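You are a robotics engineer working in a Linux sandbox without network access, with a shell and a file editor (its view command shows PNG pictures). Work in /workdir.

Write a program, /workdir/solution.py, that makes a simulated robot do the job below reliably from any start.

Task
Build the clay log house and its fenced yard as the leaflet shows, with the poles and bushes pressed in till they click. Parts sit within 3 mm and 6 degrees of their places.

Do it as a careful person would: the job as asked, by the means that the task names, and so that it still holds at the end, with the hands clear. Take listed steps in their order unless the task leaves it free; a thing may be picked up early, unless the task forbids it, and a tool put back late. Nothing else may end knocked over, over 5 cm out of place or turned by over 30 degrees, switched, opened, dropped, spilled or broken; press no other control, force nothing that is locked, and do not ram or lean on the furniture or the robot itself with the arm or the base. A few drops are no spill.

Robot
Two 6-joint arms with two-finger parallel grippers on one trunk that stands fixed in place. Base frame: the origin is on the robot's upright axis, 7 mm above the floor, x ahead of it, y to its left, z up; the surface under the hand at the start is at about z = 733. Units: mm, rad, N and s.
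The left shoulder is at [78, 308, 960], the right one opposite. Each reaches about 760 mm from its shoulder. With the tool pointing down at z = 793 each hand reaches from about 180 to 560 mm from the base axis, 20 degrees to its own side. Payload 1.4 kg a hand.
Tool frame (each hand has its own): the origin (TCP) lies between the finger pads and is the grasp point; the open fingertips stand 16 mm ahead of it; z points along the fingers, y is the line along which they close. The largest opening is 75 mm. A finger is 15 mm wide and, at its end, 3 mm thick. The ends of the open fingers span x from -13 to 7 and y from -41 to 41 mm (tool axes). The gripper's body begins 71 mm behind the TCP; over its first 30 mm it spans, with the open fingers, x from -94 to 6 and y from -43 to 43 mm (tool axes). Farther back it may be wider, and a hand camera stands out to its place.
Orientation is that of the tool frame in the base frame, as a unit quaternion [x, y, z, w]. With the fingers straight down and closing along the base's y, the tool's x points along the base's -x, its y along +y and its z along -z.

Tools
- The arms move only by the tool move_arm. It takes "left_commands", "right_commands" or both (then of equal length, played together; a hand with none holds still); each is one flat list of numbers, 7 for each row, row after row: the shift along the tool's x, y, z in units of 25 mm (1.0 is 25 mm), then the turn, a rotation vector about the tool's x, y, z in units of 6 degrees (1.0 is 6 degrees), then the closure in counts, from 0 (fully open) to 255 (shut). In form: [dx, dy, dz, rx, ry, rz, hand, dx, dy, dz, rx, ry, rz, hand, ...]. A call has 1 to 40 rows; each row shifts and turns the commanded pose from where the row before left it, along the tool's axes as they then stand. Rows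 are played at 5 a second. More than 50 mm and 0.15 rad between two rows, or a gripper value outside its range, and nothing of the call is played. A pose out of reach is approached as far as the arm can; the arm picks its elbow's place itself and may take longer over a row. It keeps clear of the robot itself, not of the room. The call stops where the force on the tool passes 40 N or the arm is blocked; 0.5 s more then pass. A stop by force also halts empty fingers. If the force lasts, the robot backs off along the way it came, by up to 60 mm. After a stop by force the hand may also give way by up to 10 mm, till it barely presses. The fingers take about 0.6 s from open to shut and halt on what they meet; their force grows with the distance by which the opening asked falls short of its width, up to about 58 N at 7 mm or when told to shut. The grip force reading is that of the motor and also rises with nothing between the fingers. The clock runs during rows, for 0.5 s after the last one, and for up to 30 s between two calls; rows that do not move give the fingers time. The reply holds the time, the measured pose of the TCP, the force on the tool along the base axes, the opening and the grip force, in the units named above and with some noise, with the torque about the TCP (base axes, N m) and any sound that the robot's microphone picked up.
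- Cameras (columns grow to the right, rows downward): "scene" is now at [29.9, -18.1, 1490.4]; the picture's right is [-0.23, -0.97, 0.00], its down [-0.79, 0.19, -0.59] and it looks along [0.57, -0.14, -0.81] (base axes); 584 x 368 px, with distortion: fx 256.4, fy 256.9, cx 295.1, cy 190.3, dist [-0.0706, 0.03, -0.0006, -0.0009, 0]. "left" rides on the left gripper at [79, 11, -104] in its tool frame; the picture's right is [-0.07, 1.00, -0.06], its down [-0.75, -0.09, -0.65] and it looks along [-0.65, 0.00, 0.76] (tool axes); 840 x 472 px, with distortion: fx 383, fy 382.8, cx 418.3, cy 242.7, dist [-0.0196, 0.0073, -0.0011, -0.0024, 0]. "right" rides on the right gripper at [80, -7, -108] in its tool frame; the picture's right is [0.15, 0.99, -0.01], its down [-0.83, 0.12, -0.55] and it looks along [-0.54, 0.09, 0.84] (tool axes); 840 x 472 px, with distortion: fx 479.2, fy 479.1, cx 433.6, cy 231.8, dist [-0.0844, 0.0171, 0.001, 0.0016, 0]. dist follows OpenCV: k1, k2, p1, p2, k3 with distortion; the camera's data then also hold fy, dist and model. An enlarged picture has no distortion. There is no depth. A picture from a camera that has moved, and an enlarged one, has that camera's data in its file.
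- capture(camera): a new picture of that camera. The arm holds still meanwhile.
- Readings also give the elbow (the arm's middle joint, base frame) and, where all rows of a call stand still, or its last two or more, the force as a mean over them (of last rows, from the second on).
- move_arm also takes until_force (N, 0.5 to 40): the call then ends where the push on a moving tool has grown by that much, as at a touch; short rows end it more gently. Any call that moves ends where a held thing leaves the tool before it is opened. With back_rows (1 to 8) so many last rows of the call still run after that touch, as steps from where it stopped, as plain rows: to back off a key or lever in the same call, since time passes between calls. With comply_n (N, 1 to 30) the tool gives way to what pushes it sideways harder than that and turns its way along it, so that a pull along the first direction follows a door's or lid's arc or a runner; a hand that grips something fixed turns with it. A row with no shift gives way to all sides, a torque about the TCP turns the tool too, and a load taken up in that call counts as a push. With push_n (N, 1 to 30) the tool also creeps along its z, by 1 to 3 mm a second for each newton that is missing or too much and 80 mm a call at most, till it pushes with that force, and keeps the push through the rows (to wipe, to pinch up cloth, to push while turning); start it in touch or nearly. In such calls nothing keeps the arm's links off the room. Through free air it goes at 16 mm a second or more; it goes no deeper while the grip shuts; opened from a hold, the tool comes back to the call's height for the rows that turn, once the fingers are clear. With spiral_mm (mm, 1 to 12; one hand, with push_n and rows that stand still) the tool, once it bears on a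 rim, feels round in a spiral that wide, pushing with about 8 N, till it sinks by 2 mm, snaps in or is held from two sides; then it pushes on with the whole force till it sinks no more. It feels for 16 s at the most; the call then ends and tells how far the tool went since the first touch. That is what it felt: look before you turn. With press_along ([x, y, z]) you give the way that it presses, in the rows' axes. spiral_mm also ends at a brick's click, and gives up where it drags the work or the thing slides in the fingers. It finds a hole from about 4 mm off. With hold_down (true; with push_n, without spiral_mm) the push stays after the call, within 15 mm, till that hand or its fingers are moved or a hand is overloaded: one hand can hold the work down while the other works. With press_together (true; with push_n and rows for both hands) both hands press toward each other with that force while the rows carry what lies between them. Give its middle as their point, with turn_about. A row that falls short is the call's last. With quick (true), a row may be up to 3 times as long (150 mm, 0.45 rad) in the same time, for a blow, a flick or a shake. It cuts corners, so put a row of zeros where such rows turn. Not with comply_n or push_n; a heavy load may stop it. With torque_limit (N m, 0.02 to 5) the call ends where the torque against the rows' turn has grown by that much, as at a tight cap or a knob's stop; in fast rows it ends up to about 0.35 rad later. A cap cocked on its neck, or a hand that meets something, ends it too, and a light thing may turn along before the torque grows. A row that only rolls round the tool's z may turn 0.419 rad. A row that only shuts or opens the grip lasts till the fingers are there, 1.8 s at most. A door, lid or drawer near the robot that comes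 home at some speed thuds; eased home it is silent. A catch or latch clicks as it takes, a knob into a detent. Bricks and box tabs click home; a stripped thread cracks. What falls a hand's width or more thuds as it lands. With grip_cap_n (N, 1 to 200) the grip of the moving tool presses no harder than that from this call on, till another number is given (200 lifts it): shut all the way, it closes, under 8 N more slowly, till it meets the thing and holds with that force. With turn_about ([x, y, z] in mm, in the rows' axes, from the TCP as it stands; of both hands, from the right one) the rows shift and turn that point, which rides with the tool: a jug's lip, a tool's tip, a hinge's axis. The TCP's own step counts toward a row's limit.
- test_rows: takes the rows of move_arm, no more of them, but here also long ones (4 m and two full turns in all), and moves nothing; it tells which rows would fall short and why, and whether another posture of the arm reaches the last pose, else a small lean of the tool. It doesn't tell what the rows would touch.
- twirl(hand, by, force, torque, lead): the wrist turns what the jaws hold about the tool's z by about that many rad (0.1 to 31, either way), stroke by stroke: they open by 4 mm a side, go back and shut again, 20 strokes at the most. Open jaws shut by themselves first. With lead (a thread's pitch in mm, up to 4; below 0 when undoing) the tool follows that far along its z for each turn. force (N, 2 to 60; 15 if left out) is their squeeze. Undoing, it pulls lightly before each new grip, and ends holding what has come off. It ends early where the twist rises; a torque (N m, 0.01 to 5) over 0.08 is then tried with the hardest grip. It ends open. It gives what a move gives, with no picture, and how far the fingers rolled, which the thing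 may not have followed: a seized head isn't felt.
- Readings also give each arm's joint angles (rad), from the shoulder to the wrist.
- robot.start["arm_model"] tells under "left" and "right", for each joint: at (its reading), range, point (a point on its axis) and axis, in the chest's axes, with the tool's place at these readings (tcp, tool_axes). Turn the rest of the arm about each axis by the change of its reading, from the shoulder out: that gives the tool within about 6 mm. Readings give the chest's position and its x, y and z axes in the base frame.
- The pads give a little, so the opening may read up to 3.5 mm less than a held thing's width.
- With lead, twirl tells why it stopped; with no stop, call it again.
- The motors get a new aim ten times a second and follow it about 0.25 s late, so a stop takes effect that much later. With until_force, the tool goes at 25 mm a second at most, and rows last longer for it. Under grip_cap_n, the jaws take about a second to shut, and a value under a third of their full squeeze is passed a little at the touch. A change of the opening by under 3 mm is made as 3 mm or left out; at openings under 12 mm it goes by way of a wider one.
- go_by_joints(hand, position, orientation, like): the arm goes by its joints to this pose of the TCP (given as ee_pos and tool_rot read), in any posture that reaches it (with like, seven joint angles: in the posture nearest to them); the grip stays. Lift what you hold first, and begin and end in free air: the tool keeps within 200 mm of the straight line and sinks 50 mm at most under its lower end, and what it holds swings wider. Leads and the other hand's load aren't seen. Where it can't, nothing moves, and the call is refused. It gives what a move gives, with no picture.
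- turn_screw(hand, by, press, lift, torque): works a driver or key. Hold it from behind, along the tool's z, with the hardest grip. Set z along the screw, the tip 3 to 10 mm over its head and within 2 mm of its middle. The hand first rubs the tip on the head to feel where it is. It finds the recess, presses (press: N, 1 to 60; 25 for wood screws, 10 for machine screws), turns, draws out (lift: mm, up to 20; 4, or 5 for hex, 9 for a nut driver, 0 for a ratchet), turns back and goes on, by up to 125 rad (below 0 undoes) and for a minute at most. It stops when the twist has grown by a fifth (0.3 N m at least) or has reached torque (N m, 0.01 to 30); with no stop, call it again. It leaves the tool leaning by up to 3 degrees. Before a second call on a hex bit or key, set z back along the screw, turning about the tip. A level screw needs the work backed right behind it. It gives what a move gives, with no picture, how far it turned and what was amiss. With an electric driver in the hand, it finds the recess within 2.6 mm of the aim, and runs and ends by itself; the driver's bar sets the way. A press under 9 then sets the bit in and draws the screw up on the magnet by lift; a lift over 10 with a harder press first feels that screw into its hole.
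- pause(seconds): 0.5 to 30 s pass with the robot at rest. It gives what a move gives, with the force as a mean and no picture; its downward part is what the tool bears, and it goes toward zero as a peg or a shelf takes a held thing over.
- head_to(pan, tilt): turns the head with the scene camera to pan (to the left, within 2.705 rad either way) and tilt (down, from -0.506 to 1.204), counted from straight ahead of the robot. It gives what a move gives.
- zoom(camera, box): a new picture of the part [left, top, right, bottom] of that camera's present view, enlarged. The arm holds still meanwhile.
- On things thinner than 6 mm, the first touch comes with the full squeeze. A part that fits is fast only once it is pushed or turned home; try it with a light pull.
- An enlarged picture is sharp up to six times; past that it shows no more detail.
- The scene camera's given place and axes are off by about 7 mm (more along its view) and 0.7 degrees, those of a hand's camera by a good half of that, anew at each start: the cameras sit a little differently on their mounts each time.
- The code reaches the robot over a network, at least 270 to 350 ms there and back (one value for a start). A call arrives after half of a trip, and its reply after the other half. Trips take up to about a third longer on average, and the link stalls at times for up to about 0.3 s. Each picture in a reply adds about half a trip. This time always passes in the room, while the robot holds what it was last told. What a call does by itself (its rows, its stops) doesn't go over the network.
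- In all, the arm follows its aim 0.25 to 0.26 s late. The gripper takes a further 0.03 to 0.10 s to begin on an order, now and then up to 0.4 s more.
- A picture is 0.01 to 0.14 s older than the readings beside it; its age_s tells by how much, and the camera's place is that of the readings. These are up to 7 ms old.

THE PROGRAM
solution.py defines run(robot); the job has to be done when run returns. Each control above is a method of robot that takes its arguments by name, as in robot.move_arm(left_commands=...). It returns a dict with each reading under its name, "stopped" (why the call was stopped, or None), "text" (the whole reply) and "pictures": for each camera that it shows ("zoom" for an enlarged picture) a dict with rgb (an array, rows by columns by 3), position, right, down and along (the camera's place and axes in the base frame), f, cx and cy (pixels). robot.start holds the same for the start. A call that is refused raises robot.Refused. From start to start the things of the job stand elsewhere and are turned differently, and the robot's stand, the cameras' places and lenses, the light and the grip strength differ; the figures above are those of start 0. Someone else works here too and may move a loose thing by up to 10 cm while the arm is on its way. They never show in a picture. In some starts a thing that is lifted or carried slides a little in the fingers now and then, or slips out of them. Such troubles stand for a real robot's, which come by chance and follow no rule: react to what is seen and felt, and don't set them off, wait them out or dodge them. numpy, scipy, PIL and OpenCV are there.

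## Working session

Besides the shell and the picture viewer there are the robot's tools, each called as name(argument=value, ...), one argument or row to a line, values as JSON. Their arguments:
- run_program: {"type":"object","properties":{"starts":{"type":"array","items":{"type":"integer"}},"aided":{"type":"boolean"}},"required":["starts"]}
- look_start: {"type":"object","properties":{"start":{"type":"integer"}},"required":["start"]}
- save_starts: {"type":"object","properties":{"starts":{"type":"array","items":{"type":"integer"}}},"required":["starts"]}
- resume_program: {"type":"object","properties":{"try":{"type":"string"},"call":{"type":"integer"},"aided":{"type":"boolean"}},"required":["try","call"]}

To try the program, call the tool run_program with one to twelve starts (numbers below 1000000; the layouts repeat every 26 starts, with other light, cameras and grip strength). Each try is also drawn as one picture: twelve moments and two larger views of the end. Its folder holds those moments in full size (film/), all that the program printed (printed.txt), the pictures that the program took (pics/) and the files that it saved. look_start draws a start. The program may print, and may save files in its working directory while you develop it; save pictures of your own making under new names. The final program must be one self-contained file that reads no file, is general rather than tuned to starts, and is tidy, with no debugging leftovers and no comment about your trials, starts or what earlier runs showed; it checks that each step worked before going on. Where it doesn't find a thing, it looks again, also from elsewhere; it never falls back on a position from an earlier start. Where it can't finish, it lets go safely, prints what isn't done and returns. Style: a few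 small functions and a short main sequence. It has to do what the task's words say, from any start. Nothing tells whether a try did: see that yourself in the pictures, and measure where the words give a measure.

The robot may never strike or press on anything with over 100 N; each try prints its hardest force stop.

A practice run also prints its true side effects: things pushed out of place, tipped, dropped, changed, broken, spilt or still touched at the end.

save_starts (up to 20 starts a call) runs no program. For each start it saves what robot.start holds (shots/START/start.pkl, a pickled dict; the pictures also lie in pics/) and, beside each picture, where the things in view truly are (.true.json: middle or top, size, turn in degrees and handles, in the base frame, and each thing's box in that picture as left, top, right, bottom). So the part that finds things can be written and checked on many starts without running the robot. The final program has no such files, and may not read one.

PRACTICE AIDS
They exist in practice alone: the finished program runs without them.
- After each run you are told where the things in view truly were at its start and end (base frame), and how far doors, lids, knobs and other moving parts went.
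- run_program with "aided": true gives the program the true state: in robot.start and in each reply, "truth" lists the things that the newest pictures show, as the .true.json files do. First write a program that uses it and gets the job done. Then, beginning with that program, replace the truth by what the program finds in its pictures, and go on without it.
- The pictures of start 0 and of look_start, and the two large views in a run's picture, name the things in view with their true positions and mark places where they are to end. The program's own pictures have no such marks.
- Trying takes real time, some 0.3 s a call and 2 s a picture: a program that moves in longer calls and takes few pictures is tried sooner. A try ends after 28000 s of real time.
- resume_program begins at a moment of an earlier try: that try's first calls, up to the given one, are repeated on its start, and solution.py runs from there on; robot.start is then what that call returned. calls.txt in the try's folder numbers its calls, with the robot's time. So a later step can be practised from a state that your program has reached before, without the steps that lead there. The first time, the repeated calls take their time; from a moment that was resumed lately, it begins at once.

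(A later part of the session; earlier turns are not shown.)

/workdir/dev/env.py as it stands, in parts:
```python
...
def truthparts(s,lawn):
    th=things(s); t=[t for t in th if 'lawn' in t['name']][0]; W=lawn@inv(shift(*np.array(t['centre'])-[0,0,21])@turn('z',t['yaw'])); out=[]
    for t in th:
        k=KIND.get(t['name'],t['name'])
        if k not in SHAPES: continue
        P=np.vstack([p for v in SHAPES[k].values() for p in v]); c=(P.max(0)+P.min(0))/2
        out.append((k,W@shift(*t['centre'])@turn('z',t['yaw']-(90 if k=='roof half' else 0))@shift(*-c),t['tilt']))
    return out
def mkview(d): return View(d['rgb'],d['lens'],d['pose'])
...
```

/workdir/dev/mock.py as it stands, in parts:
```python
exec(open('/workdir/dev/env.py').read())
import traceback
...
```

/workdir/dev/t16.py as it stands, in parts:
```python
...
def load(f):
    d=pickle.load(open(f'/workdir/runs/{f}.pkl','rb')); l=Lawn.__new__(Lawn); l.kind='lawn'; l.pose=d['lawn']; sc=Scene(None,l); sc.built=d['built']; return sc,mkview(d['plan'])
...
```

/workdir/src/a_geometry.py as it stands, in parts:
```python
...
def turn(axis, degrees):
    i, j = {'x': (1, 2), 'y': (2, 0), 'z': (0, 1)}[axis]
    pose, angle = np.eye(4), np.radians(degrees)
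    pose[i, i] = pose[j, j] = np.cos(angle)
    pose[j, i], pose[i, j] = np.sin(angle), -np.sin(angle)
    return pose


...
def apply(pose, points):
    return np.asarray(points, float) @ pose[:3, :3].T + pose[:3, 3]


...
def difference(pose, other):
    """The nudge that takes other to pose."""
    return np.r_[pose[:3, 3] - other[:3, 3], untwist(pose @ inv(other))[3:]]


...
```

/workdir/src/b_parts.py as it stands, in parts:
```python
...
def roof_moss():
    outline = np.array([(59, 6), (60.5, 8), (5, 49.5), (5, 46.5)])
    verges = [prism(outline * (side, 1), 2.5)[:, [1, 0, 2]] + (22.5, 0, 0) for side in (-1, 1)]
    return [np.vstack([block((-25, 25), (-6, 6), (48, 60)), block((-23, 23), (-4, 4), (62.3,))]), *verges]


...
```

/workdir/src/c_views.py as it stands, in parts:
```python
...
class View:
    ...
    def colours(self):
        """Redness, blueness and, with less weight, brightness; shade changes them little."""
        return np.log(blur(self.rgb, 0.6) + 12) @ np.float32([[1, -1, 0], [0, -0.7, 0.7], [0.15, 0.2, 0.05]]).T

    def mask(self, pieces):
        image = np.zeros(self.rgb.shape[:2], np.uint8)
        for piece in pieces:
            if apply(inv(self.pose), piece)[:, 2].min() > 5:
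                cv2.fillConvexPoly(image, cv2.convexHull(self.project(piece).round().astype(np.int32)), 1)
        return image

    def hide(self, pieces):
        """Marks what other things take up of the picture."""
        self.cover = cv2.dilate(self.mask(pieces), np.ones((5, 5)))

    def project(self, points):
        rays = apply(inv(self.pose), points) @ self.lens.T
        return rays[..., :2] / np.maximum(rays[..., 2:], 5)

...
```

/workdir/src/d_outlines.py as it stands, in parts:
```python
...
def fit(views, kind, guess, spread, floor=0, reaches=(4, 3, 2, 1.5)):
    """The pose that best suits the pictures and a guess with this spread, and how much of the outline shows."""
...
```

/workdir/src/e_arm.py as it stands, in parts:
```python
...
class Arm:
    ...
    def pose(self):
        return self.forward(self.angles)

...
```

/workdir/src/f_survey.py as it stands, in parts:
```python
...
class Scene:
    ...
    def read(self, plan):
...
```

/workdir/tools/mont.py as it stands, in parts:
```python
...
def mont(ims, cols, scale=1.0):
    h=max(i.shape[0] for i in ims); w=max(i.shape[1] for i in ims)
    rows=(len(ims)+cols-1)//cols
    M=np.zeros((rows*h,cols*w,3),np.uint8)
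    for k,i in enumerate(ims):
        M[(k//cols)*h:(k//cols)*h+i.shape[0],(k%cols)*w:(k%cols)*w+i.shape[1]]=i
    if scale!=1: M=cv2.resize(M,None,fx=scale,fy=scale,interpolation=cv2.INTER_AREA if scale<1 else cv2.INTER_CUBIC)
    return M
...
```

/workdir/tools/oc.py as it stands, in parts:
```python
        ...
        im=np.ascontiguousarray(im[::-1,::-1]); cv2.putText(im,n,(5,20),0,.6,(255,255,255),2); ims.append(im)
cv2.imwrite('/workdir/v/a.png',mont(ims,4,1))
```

```bash
cd /workdir && cat tools/truth.py; cat dev/env.py; python3 - <<'E'
import pickle,numpy as np
for r in ('033_start3','033_start2','033_start5'):
    L=pickle.load(open(f'/workdir/runs/{r}/log.pkl','rb'))
    last=None; o=[]
    for n,(name,kw,rep) in enumerate(L['replies']):
        for t in rep.get('truth') or []:
            if 'plank door' in t['name'] and t['tilt']!=last: last=t['tilt']; o.append((n+1,last))
    print(r,o)
    print([ (n+1,l) for n,(name,kw,rep) in enumerate(L['replies']) for l in rep['text'].split('\n') if 'heard' in l])
E
```

```text
import json,sys
def things(s):
    seen={}
    for c in ('scene','left','right'):
        d=json.load(open(f'/workdir/shots/{s}/pics/000_{c}.true.json'))
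        for t in d['things']:
            seen[(t['name'],tuple(t['centre']))]=t
    return list(seen.values())
if __name__=="__main__":
  for s in sys.argv[1:]:
    print(s,'; '.join(f"{t['name'].replace(' wall','').replace('log house ','').replace('log ','')} {[int(x) for x in t['centre']]} {t['yaw']:.0f}"+(f" T{t['tilt']}" if t['tilt'] else '') for t in things(s) if t['name'] not in ('long fence',) ).replace(', ',','))
import glob,pickle,time,sys,os
for f in sorted(glob.glob('/workdir/src/*.py')): exec(compile(open(f).read(),f,'exec'))
sys.path.insert(0,'/workdir/tools'); from geo import loadpics,bgr,mont
np.set_printoptions(precision=2, suppress=True, linewidth=200)
class RB:
    def __init__(s,start): s.start=start
def mkarms(s=0):
    rb=RB(pickle.load(open(f'/workdir/shots/{s}/start.pkl','rb'))); return [Hand(rb,n) for n in ('left','right')]
class Replay:
    class Refused(Exception): pass
    def __init__(s,d):
        s.D=pickle.load(open(d+'/log.pkl','rb')); s.start=s.D['start']; s.n=0
        s.files=[f for f in sorted(glob.glob(d+'/pics/*.png'),key=lambda f:int(os.path.basename(f).split('_')[0])) if not os.path.basename(f).startswith('000_')]; s.k=0
    def __getattr__(s,name):
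        def call(**kw):
            n,k,r=s.D['replies'][s.n]
            if name=='go_by_joints' and n!=name: raise s.Refused()
            assert n==name,(s.n,n,name); s.n+=1
            for p in r.get('pictures',{}).values(): p['rgb']=bgr(cv2.imread(s.files[s.k])); s.k+=1
            return r
        return call
from truth import things
KIND={'log gable':'gable','plank door':'door','ridge beam':'beam','corner pole':'pole','rose bush':'bush'}
def truthparts(s,lawn):
    th=things(s); t=[t for t in th if 'lawn' in t['name']][0]; W=lawn@inv(shift(*np.array(t['centre'])-[0,0,21])@turn('z',t['yaw'])); out=[]
    for t in th:
        k=KIND.get(t['name'],t['name'])
        if k not in SHAPES: continue
        P=np.vstack([p for v in SHAPES[k].values() for p in v]); c=(P.max(0)+P.min(0))/2
        out.append((k,W@shift(*t['centre'])@turn('z',t['yaw']-(90 if k=='roof half' else 0))@shift(*-c),t['tilt']))
    return out
def mkview(d): return View(d['rgb'],d['lens'],d['pose'])
def draw(im,view,kind,pose,col=(255,255,0),s=1):
    pts=view.project(outline(view,kind,pose,1.5/view.scale(pose[:3,3])/s*2)[0])
    for p in ((pts+.5)*s-.5).round().astype(int):
        if 0<=p[1]<im.shape[0] and 0<=p[0]<im.shape[1]: im[p[1],p[0]]=col
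class O: pass
def mkscene(s):
    d=pickle.load(open(f'/workdir/dev/sc{s}.pkl','rb')); l=Lawn.__new__(Lawn); l.kind='lawn'; l.pose=d['lawn']; sc=Scene(None,[],l)
    sc.parts=[Thing(p['kind'],p['pose']) for p in d['parts']]; sc.racks=[Thing(p['kind'],p['pose']) for p in d['racks']]
    W={0:shift(500,468,sc.height)@turn('z',-10),10:shift(500,522,sc.height),2:shift(500,570,sc.height)@turn('z',-7),8:shift(500,530,sc.height)@turn('z',-12),13:shift(500,450,sc.height)@turn('z',-13)}.get(s,d['wall'])
    sc.fixtures.append(Thing('room wall',W)); sc.paper=d['paper']; sc.plan=mkview(d['plan'])
    sc.plan.hide(all_pieces(sc.house+sc.racks)); sc.table=table_top(sc.plan); rs=np.random.RandomState(s)
    for p in sc.parts:
        if p.kind=='bush': c=(p.pose@BALL_MIDDLE)[:3,3]; p.pose=shift(*c[:2],sc.support(c))@turn('z',rs.uniform(0,360))@BALL_LYING
    return sc
033_start3 [(1, 0), (246, 1), (247, 12), (253, 15), (254, 14), (255, 16), (256, 14), (257, 0), (260, 10), (309, 3), (312, 14), (313, 15), (319, 13), (320, 16), (321, 1), (324, 0)]
[(556, 'heard: snap'), (610, 'heard: snap'), (640, 'heard: snap'), (678, 'heard: snap')]
033_start2 [(1, 0), (286, 1), (287, 0), (289, 14), (294, 15), (296, 13), (297, 15), (298, 0), (299, 1), (300, 0)]
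[(527, 'heard: snap'), (586, 'heard: snap'), (615, 'heard: snap'), (646, 'heard: snap')]
033_start5 [(1, 0), (212, 1), (214, 10), (215, 11), (216, 13), (220, 14), (222, 13), (223, 14), (224, 1), (227, 12), (228, 14), (229, 0)]
[]
```

```bash
cd /workdir && python3 - <<'E'
import pickle,numpy as np
np.set_printoptions(precision=2,suppress=True,linewidth=200)
L=pickle.load(open(f'/workdir/runs/033_start3/log.pkl','rb'))
for n in range(256,263):
    name,kw,rep=L['replies'][n-1]
    print(n,name,{k:np.reshape(v,(-1,7))[[0,-1]] if 'commands' in k else v for k,v in kw.items()})
    print('   ',[rep.get('right_'+k) for k in ('ee_pos','grip_width','wrist_force')],[(t['centre'],t['tilt']) for t in rep['truth'] if 'plank' in t['name']])
E
```

```text
256 move_arm {'right_commands': array([[ -0.04,  -0.04,   0.25,  -0.06,  -0.12,  -0.06, 255.  ],
       [ -0.01,   0.01,   0.16,  -0.  ,  -0.  ,  -0.  , 255.  ]])}
    [[352.0, 2.2, 801.0], 5.1, [-0.7, -0.2, 3.1]] [([354.0, -14.0, 782.0], 14)]
257 move_arm {'right_commands': array([[ -0.17,  -0.13,  -0.58,   0.15,  -0.93,   0.04, 255.  ],
       [ -0.09,  -0.02,   0.02,   0.02,  -0.72,  -0.06, 255.  ]])}
    [[353.0, -2.0, 798.4], 5.1, [4.0, 3.6, 0.4]] [([354.0, -15.0, 777.0], 0)]
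258 move_arm {'right_commands': array([[  0.88,   0.18,   0.13,  -0.07,   0.86,   0.19, 255.  ],
       [  0.21,   0.14,   0.23,  -0.11,   0.14,   0.02, 255.  ]])}
    [[352.8, -3.8, 797.0], 5.1, [2.3, 2.4, 8.1]] [([354.0, -15.0, 777.0], 0)]
259 move_arm {'right_commands': array([[ -0.,  -0.,   0.,   0.,   0.,  -0., 190.],
       [ -0.,  -0.,   0.,   0.,   0.,  -0., 190.]])}
    [[346.8, -9.9, 789.7], 19.2, [1.1, 2.0, 0.7]] [([354.0, -15.0, 777.0], 0)]
260 move_arm {'right_commands': array([[ -0.28,  -0.06,  -0.74,   0.01,  -0.19,  -0.02, 190.  ],
       [ -0.05,  -0.01,  -0.33,  -0.  ,  -0.  ,   0.  , 190.  ]])}
    [[346.6, -10.4, 836.6], 19.2, [1.5, 1.1, -1.8]] [([352.0, -15.0, 777.0], 10)]
261 move_arm {'right_commands': array([[ 0.,  0.,  0., -0., -0.,  0.,  0.],
       [ 0.,  0.,  0., -0., -0.,  0.,  0.]])}
    [[346.8, -9.9, 838.4], 74.9, [1.0, 1.6, -0.6]] [([352.0, -15.0, 777.0], 10)]
262 zoom {'camera': 'right', 'box': [0.0, 0.0, 792.56, 445.34]}
    [None, None, None] [([352.0, -15.0, 777.0], 10)]
```

```bash
cd /workdir && ls runs/033_start5/s*.pkl; grep -v "  lawn " runs/033_start5/dbg.txt | head -40 | cut -c1-200; python3 - <<'E'
exec(open('/workdir/dev/env.py').read())
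ims=[]
for s in range(20):
    d=pickle.load(open(f'/workdir/dev/sc{s}.pkl','rb')); v=mkview(d['plan'])
    for p in d['parts']:
        if p['kind']=='bush':
            c=v.project(p['pose'][:3,3]+(0,0,10)); k=3; M=np.array([[k,0,100-k*c[0]],[0,k,100-k*c[1]]])
            im=bgr(cv2.warpAffine(v.rgb,M,(200,200),flags=cv2.INTER_CUBIC)); im=np.ascontiguousarray(im); cv2.putText(im,str(s),(5,20),0,.6,(255,255,255),2); ims.append(im)
cv2.imwrite('/workdir/v/a.png',mont(ims,8,1))
E
```

```text
runs/033_start5/s132.pkl
runs/033_start5/s433.pkl
runs/033_start5/s481.pkl
runs/033_start5/s63.pkl
cal [-0.11  0.3  -0.2  -1.22  0.64 -3.26 -1.36  1.93  9.1  -0.22  0.    0.26 -4.21 -2.26 -0.15  0.22  0.53 -0.69  0.15  1.02 -4.62  3.27 -4.45 -2.15 -0.07  0.11 -0.15  0.54  4.    0.04 -5.81  2.46  4.
 -0.18] res [2.2  2.34 2.35 2.54]
[63 64s]  loose roof half False 0.51 [ 618.3 -257.8  786.7]
[63 64s]  loose roof half False 0.49 [ 592.2 -405.8  787.9]
[63 64s]  loose lower side wall False 0.76 [390.4 367.  765.9]
[63 64s]  loose beam False 0.58 [ 489.3 -413.7  758.8]
[63 64s]  loose bush False 0.47 [ 391.  -393.2  761.2]
[63 64s]  loose bush False 0.47 [ 355.4 -228.8  760.9]
[63 64s] surveyed; missing [] wall [516.    0.5]
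ckpt 63
[63 64s] arrangement [('lawn', array([-160.,   44.])), ('wall rack', array([-70,  20]))]
[63 64s] ===== drag lawn [-160.1   43.5] right dowel [-160.1   43.5]
[72 108s] gripped [-0.3 -0.6 -1.8  0.2  0.1  0.1] 3.5
[80 121s] hauled [-160.1   43.5] [-171.6   47.8   -4.3    1.     3.3    0.5] [7.2, -1.1, -0.6]
[86 129s] arrangement [('wall rack', array([-70,  20]))]
[86 129s] ===== aside lower side wall
[90 135s] located #1 lower side wall 0.79 [ 4.8  3.1 -3.  -0.5 -1.  -0.2] 0.32 0.82 0.82 0.82 true[-4.1 -1.9  2.5] yaw 1 tilt 0/1
[94 142s] gripped [-0.6  0.  -1.4 -0.   0.1  0.1] 10.0
[101 154s] ===== drag wall rack [-70  20] left plain end wall [-70.  20.]
[105 158s] located #2 plain end wall 0.76 [ 2.9  2.8 -1.5 -1.2 -0.9 -0.1] 0.32 0.77 0.77 0.77 true[-1.7 -1.5  1.6] yaw 0 tilt 0/2
[108 164s] gripped [ 0.2 -0.8 -0.  -0.1  0.1 -0.1] 10.0
[112 170s] hauled [-70.  20.] [-72.9  20.3   0.1   0.2   0.9   0.8] [3.2, -1.0, 2.7]
[118 178s]  rack 0.6373062 [ 5.3 -0.7  0.   0.   0.   1.5]
[118 178s] arrangement []
[132 178s]  loose roof half False 0.53 [ 618.3 -257.8  786.7]
[132 178s]  loose roof half False 0.49 [ 591.6 -405.4  788.6]
[132 178s]  loose lower side wall False 0.81 [269.8 416.  758.4]
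[132 178s]  loose beam False 0.57 [ 489.3 -413.8  758.6]
[132 178s]  loose bush False 0.47 [ 391.  -393.2  761.2]
[132 178s]  loose bush False 0.46 [ 355.5 -228.9  760.7]
[132 178s] surveyed; missing [] wall [516.    0.5]
ckpt 132
[132 178s] ===== lower side wall
[137 215s] located #3 lower side wall 0.78 [ 1.3  1.7 -2.2 -0.1 -0.8 -0. ] 0.43 0.79 0.80 0.79 true[-0.4 -0.4  2.4] yaw 0 tilt 0/1
[140 221s] gripped [-0.6  0.2 -0.8 -0.1  0.   0.1] 9.8
[141 223s] fetched lower side wall left 0.54
[145 227s] located #4 lower side wall 0.76 [-0.8  0.3 -0.8 -0.3  0.9 -0.5] 0.76 0.76 0.76 0.76 true[ 0.4 -0.3  0.2] yaw 0 tilt 1/2
[147 232s]  trim [-0.3  0.5 -6.  -0.1  0.5 -0.2]
[149 235s]  landed [-1.   0.1 -4.7  0.   0.3  0.1] [-0.8, 0.1, 1.2]
[151 239s]  pushed 5 [ 0.3  1.4 -0.6  0.3 -0.3 -0. ] [-0.2, 0.8, 5.4] []
```

View /workdir/v/a.png

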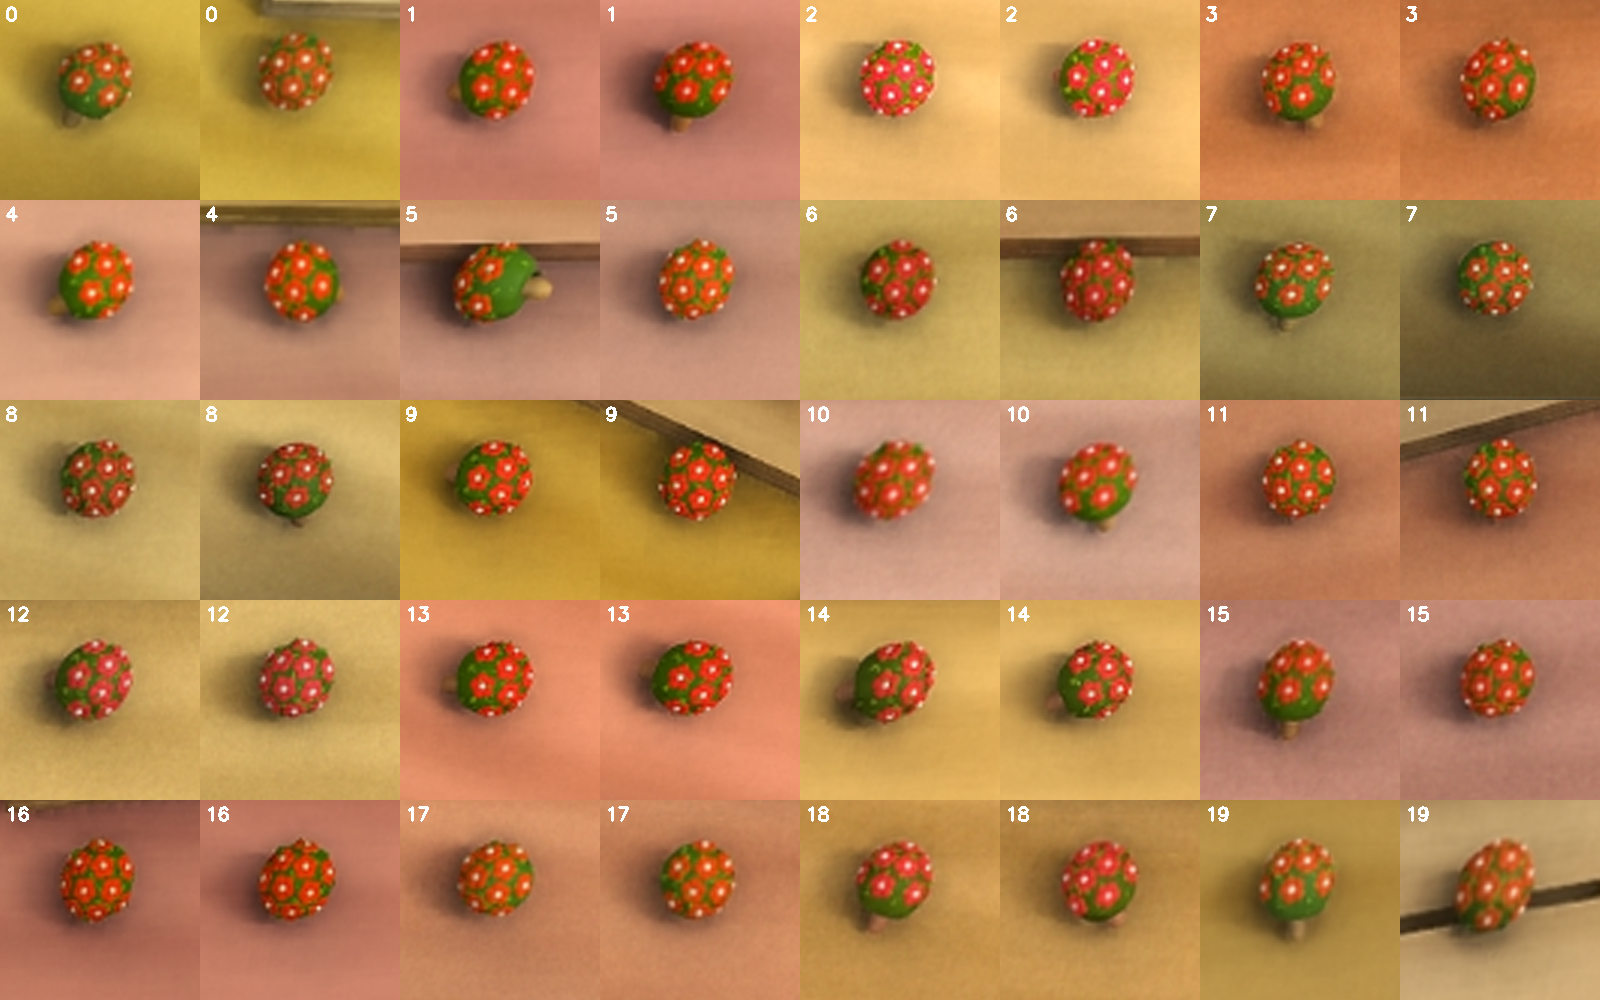

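```bash
cd /workdir && cat > dev/t22.py <<'E'
# verge contrast in close-ups and plans
exec(open('/workdir/dev/env.py').read())
def contrast(view,pose):
    out=[]
    eye=apply(inv(pose),view.pose[:3,3])
    for yaw in (0,180):
        ps=[apply(pose,p*(1 if yaw==0 else -1,1,1)) for p in roof_moss()[1:] if eye@(0,0.6*np.sign(p[0,1]),0.8)>0.25*norm(eye)]
        c=view.colours[view.mask(ps)>view.cover][:,0]
        out.append(np.mean(c) if len(c) else np.nan)
    return out[1]-out[0]
for f in sorted(glob.glob('/workdir/runs/03[023]*/o*.pkl')):
    V,t=pickle.load(open(f,'rb'))
    if t['kind']=='roof half' and not ('033_start2' in f and int(f[-7:-4])>86): print(f[14:],np.array([contrast(v,t['pose']) for x in V for v in [mkview(x)] if not setattr(v,'cover',x['cover'])]))
for s in range(20):
    d=pickle.load(open(f'/workdir/dev/sc{s}.pkl','rb')); v=mkview(d['plan']); v.hide([]); T=[p for k,p,_ in truthparts(s,d['lawn']) if k=='roof half']; o=[]
    for p in d['parts']:
        if p['kind']=='roof half':
            t=min(T,key=lambda t:norm((t-p['pose'])[:3,3])); 
            o.append((round(difference(t,p['pose'])[5]),[(round(float(sc),2),round(float(contrast(v,q)),2)) for y in (0,180) for sc,q in [fit([v],'roof half',p['pose']@turn('z',y),(5,5,6,4,4,5))]]))
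    print(s,o)
E
python3 dev/t22.py
```

```text
030_start1/o001.pkl [0.58 0.68]
030_start5/o010.pkl [0.67 0.59]
032_start1/o004.pkl [0.59 0.49]
032_start1/o005.pkl [0.61 0.65]
032_start1/o006.pkl [0.6  0.66]
032_start1/o007.pkl [0.64 0.61]
032_start1/o008.pkl [0.66 0.61]
032_start1/o009.pkl [0.65 0.61 0.67]
032_start1/o010.pkl [0.69 0.65]
033_start2/o001.pkl [0.59 0.6 ]
033_start2/o013.pkl [0.61 0.6 ]
033_start2/o066.pkl [-0.05 -0.49]
033_start2/o067.pkl [-0.6  -0.03]
033_start2/o068.pkl [-0.64 -0.38 -0.15]
033_start2/o069.pkl [-0.64 -0.41 -0.16 -0.38]
033_start2/o070.pkl [-0.61 -0.11]
033_start2/o071.pkl [-0.6  -0.46 -0.45]
033_start2/o072.pkl [-0.59 -0.44 -0.45 -0.49]
033_start2/o073.pkl [-0.56 -0.49]
033_start2/o074.pkl [-0.64 -0.5  -0.48]
033_start2/o075.pkl [-0.61 -0.37 -0.49 -0.39]
033_start2/o076.pkl [-0.63 -0.48]
033_start2/o077.pkl [-0.63 -0.47 -0.49]
033_start2/o078.pkl [-0.63 -0.47 -0.47 -0.44]
033_start2/o079.pkl [nan nan]
033_start2/o080.pkl [0.6 0.4]
033_start2/o081.pkl [0.56 0.51]
033_start2/o082.pkl [0.57 0.5  0.5 ]
033_start2/o083.pkl [0.57 0.5  0.5  0.5 ]
033_start2/o084.pkl [0.57 0.57]
033_start2/o085.pkl [0.56 0.58 0.58]
033_start2/o086.pkl [0.57 0.55 0.56 0.57]
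033_start3/o001.pkl [0.44 0.06]
033_start3/o068.pkl [0.4  0.39]
033_start3/o069.pkl [0.48 0.49]
033_start3/o070.pkl [0.47 0.53]
033_start3/o071.pkl [0.52 0.52]
033_start3/o072.pkl [0.53 0.47]
033_start3/o073.pkl [0.53 0.47 0.55]
033_start3/o074.pkl [0.54 0.52]
033_start5/o009.pkl [0.68 0.61]
0 [(-1, [(0.54, 0.34), (0.25, -0.38)]), (0, [(0.51, 0.31), (0.26, -0.34)])]
1 [(0, [(0.52, 0.55), (0.28, -0.33)]), (3, [(0.33, 0.52), (0.24, -0.56)])]
2 [(0, [(0.51, 0.56), (0.26, -0.32)]), (-1, [(0.5, 0.53), (0.31, -0.34)])]
3 [(0, [(0.53, 0.43), (0.29, -0.29)]), (-7, [(0.48, 0.37), (0.22, -0.15)])]
4 [(-1, [(0.5, 0.34), (0.25, -0.35)]), (-2, [(0.47, 0.38), (0.25, -0.32)])]
5 [(0, [(0.5, 0.58), (0.26, -0.4)]), (1, [(0.51, 0.56), (0.24, -0.55)])]
6 [(0, [(0.54, 0.35), (0.26, -0.16)]), (0, [(0.53, 0.28), (0.29, -0.05)])]
7 [(0, [(0.51, 0.54), (0.23, -0.57)]), (-4, [(0.41, 0.46), (0.25, -0.52)])]
8 [(-1, [(0.53, 0.41), (0.28, -0.27)]), (0, [(0.51, 0.45), (0.22, -0.4)])]
9 [(-1, [(0.54, 0.51), (0.29, -0.33)]), (-1, [(0.54, 0.49), (0.29, -0.31)])]
10 [(0, [(0.55, 0.34), (0.23, -0.36)]), (-4, [(0.39, 0.4), (0.19, -0.14)])]
11 [(1, [(0.55, 0.6), (0.27, -0.38)]), (0, [(0.49, 0.36), (0.3, -0.41)])]
12 [(1, [(0.54, 0.53), (0.26, -0.32)]), (1, [(0.49, 0.53), (0.24, -0.34)])]
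13 [(0, [(0.52, 0.49), (0.27, -0.36)]), (-2, [(0.45, 0.46), (0.3, -0.5)])]
14 [(1, [(0.59, 0.31), (0.36, -0.4)]), (0, [(0.58, 0.31), (0.28, -0.29)])]
15 [(0, [(0.56, 0.34), (0.32, -0.39)]), (0, [(0.52, 0.46), (0.24, -0.43)])]
16 [(-1, [(0.57, 0.39), (0.32, -0.48)]), (0, [(0.55, 0.38), (0.3, -0.42)])]
17 [(0, [(0.52, 0.51), (0.25, -0.38)]), (-1, [(0.48, 0.49), (0.27, -0.51)])]
18 [(0, [(0.52, 0.54), (0.29, -0.34)]), (1, [(0.49, 0.55), (0.24, -0.36)])]
19 [(-1, [(0.52, 0.48), (0.26, -0.32)]), (0, [(0.5, 0.47), (0.23, -0.31)])]
```

```bash
cd /workdir && grep -E "roof|TROUBLE|=====|surveyed" runs/033_start2/dbg.txt | head -60 | cut -c1-200; ls runs/033_start2/s*.jpg
```

```text
[63 69s]  loose roof half False 0.52 [ 618.4 -200.5  772.9]
[63 69s]  loose roof half False 0.5 [ 538.  -361.3  778.9]
[63 69s] surveyed; missing [] wall [568.   -6.8]
[63 69s] ===== aside roof half
[68 101s] located #1 roof half 0.5 [-1.9 -1.9  1.3  0.3  0.6  0.8] 0.50 0.50 0.50 0.50 true[ 0.8  1.1 -1.5] yaw -1 tilt 6/6
[82 123s] ===== aside beam
[103 152s] ===== drag yard rack [  0 -20] right short fence [  0. -20.]
[121 176s] ===== aside bush
[138 202s] ===== drag lawn [-205.2  -17.3] left dowel [-205.2  -17.3]
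[163 239s] ===== drag wall rack [-110    0] left lower side wall [-110.    0.]
[196 267s]  loose roof half False 0.48 [ 537.9 -385.4  779.5]
[196 267s]  loose roof half False 0.29 [ 334.5 -473.9  769.5]
[196 267s] surveyed; missing [] wall [568.   -6.8]
[196 267s] ===== lower side wall
[227 336s] ===== lower side wall
[257 380s] ===== door
[263 390s] located #13 roof half 0.47 [-0.9 -5.5 -1.2 -0.7  0.8  0. ] 0.23 0.47 0.47 0.47 true[1.2 4.1 0.4] yaw -0 tilt 0/2
[267 398s] fetched roof half right 5.07
[304 448s] ===== doorway wall
[333 489s] ===== plain end wall
[374 547s] ===== short fence
[401 585s] ===== short fence
[427 622s] ===== long fence
[458 664s] ===== long fence
[488 704s] ===== bush
[531 768s] ===== bush
[590 852s] ===== pole
[619 896s] ===== pole
[650 940s] ===== window wall
[681 982s] ===== window wall
[713 1027s] ===== gable
[751 1083s] ===== gable
[796 1151s] ===== beam
[823 1189s] ===== roof half
[828 1197s] located #66 roof half 0.26 [-4.1  0.6  0.1  0.9 -2.3  0.4] 0.24 0.23 0.24 0.26 true[ 3.3 -1.9 -1.2] yaw -0 tilt 0/4
[834 1207s] fetched roof half right 0.51
[841 1215s] located #67 roof half 0.36 [ 0.6 -0.4  1.3  0.3  2.9 -0.7] 0.33 0.36 0.31 0.32 true[-2.3 -0.  -3.2] yaw 1 tilt 4/3
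[843 1218s] located #68 roof half 0.37 [-1.4 -0.9 -1.6 -1.5  2.8 -0.5] 0.38 0.30 0.34 0.39 0.38 true[-0.4 -0.5 -0.2] yaw 1 tilt 3/3
[845 1221s] located #69 roof half 0.36 [-1.6 -0.8 -1.6 -1.5  3.1 -0.5] 0.37 0.30 0.32 0.38 0.36 0.37 true[-0.3 -0.5 -0.2] yaw 1 tilt 3/3
[859 1243s] located #70 roof half 0.42 [ 0.9  0.3  0.   1.  -0.5  0.4] 0.41 0.42 0.42 0.42 true[-1.3  0.3 -0. ] yaw 0 tilt 1/1
[860 1243s] located #71 roof half 0.44 [-3.   0.3 -1.6  0.8  5.   0.2] 0.42 0.42 0.45 0.45 0.45 true[-0.5  0.3  1.6] yaw 1 tilt 1/5
[865 1251s] located #72 roof half 0.41 [-3.2  0.4 -1.5  0.6  5.1  0.3] 0.39 0.39 0.43 0.43 0.36 0.43 true[-0.4  0.   1.6] yaw 0 tilt 1/5
[879 1272s] located #73 roof half 0.25 [ 0.5  0.8  4.3 -1.5 -2.6  1.4] 0.23 0.26 0.25 0.28 true[ 0.9 -1.6  0.6] yaw 2 tilt 9/3
[882 1277s] located #74 roof half 0.27 [ 2.2  0.7  3.  -1.8 -3.1  2.3] 0.23 0.24 0.30 0.29 0.30 true[-0.5 -1.6  1.9] yaw 1 tilt 9/4
[884 1280s] located #75 roof half 0.32 [ 1.5  0.7  4.  -0.4 -3.8  2.3] 0.25 0.25 0.35 0.33 0.34 0.36 true[ 0.6 -0.9  0.9] yaw 1 tilt 9/4
[887 1284s] located #76 roof half 0.35 [ 0.5 -0.  -0.5 -0.3 -0.6  0.8] 0.35 0.35 0.35 0.34 true[ 0.4 -1.1  1.3] yaw -0 tilt 9/4
[888 1284s] located #77 roof half 0.38 [ 0.4  0.1 -0.6 -0.1 -0.5  1.3] 0.37 0.37 0.38 0.38 0.38 true[ 0.4 -1.1  1.4] yaw -1 tilt 9/4
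[890 1288s] located #78 roof half 0.4 [ 0.5 -0.  -0.5  0.3 -0.7  1.1] 0.39 0.40 0.40 0.40 0.40 0.40 true[ 0.5 -0.8  1.4] yaw -0 tilt 9/5
[890 1288s] TROUBLE Trouble('the roof half has not stayed in its place') release < place_part | 
[898 1299s] sought #79 roof half 0.35 [236.8   3.8 856.9 -23.3 140.7  38.2] true[-89.4 -52.8  23. ] yaw -1 tilt 9/136
[913 1331s]  loose roof half False 0.53 [511.9 -46.2 765.1]
[913 1331s] surveyed; missing [] wall [568.   -6.8]
[918 1352s] located #80 roof half 0.44 [-0.4 -0.3 -0.5 -0.2  0.2  0. ] 0.44 0.43 0.44 0.43 true[ 0.3 -0.   0.6] yaw 0 tilt 0/2
[925 1364s] fetched roof half right 11.77
[931 1370s] located #81 roof half 0.45 [-0.8  2.4  0.   0.2 -0.6  0.9] 0.46 0.41 0.46 0.47 true[ 0.5 -0.5 -0.4] yaw 0 tilt 2/0
[933 1373s] located #82 roof half 0.42 [-0.2  2.2 -0.3  0.  -0.8  0.4] 0.44 0.38 0.43 0.43 0.43 true[ 0.  -0.5 -0.2] yaw 1 tilt 2/1
[934 1373s] located #83 roof half 0.41 [-0.1  2.1 -0.3  0.  -0.8  0.4] 0.41 0.40 0.42 0.41 0.41 0.42 true[-0.  -0.4 -0.1] yaw 1 tilt 2/1
[947 1394s] located #84 roof half 0.41 [ 0.2  0.1  2.6  2.6  0.3 -0.5] 0.34 0.41 0.43 0.43 true[ 0.8  1.  -1.2] yaw -1 tilt 5/5
[948 1394s] located #85 roof half 0.4 [ 0.9  1.   1.4  2.8 -0.2 -1.3] 0.32 0.43 0.42 0.42 0.43 true[ 0.4  0.2 -0. ] yaw 0 tilt 5/5
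[952 1401s] located #86 roof half 0.43 [ 0.5  0.1  2.2  2.2  0.3 -0.8] 0.35 0.43 0.45 0.44 0.35 0.34 true[ 0.5  0.8 -0.8] yaw -1 tilt 4/4
runs/033_start2/s1063.jpg
runs/033_start2/s1187.jpg
runs/033_start2/s196.jpg
runs/033_start2/s63.jpg
runs/033_start2/s913.jpg
```

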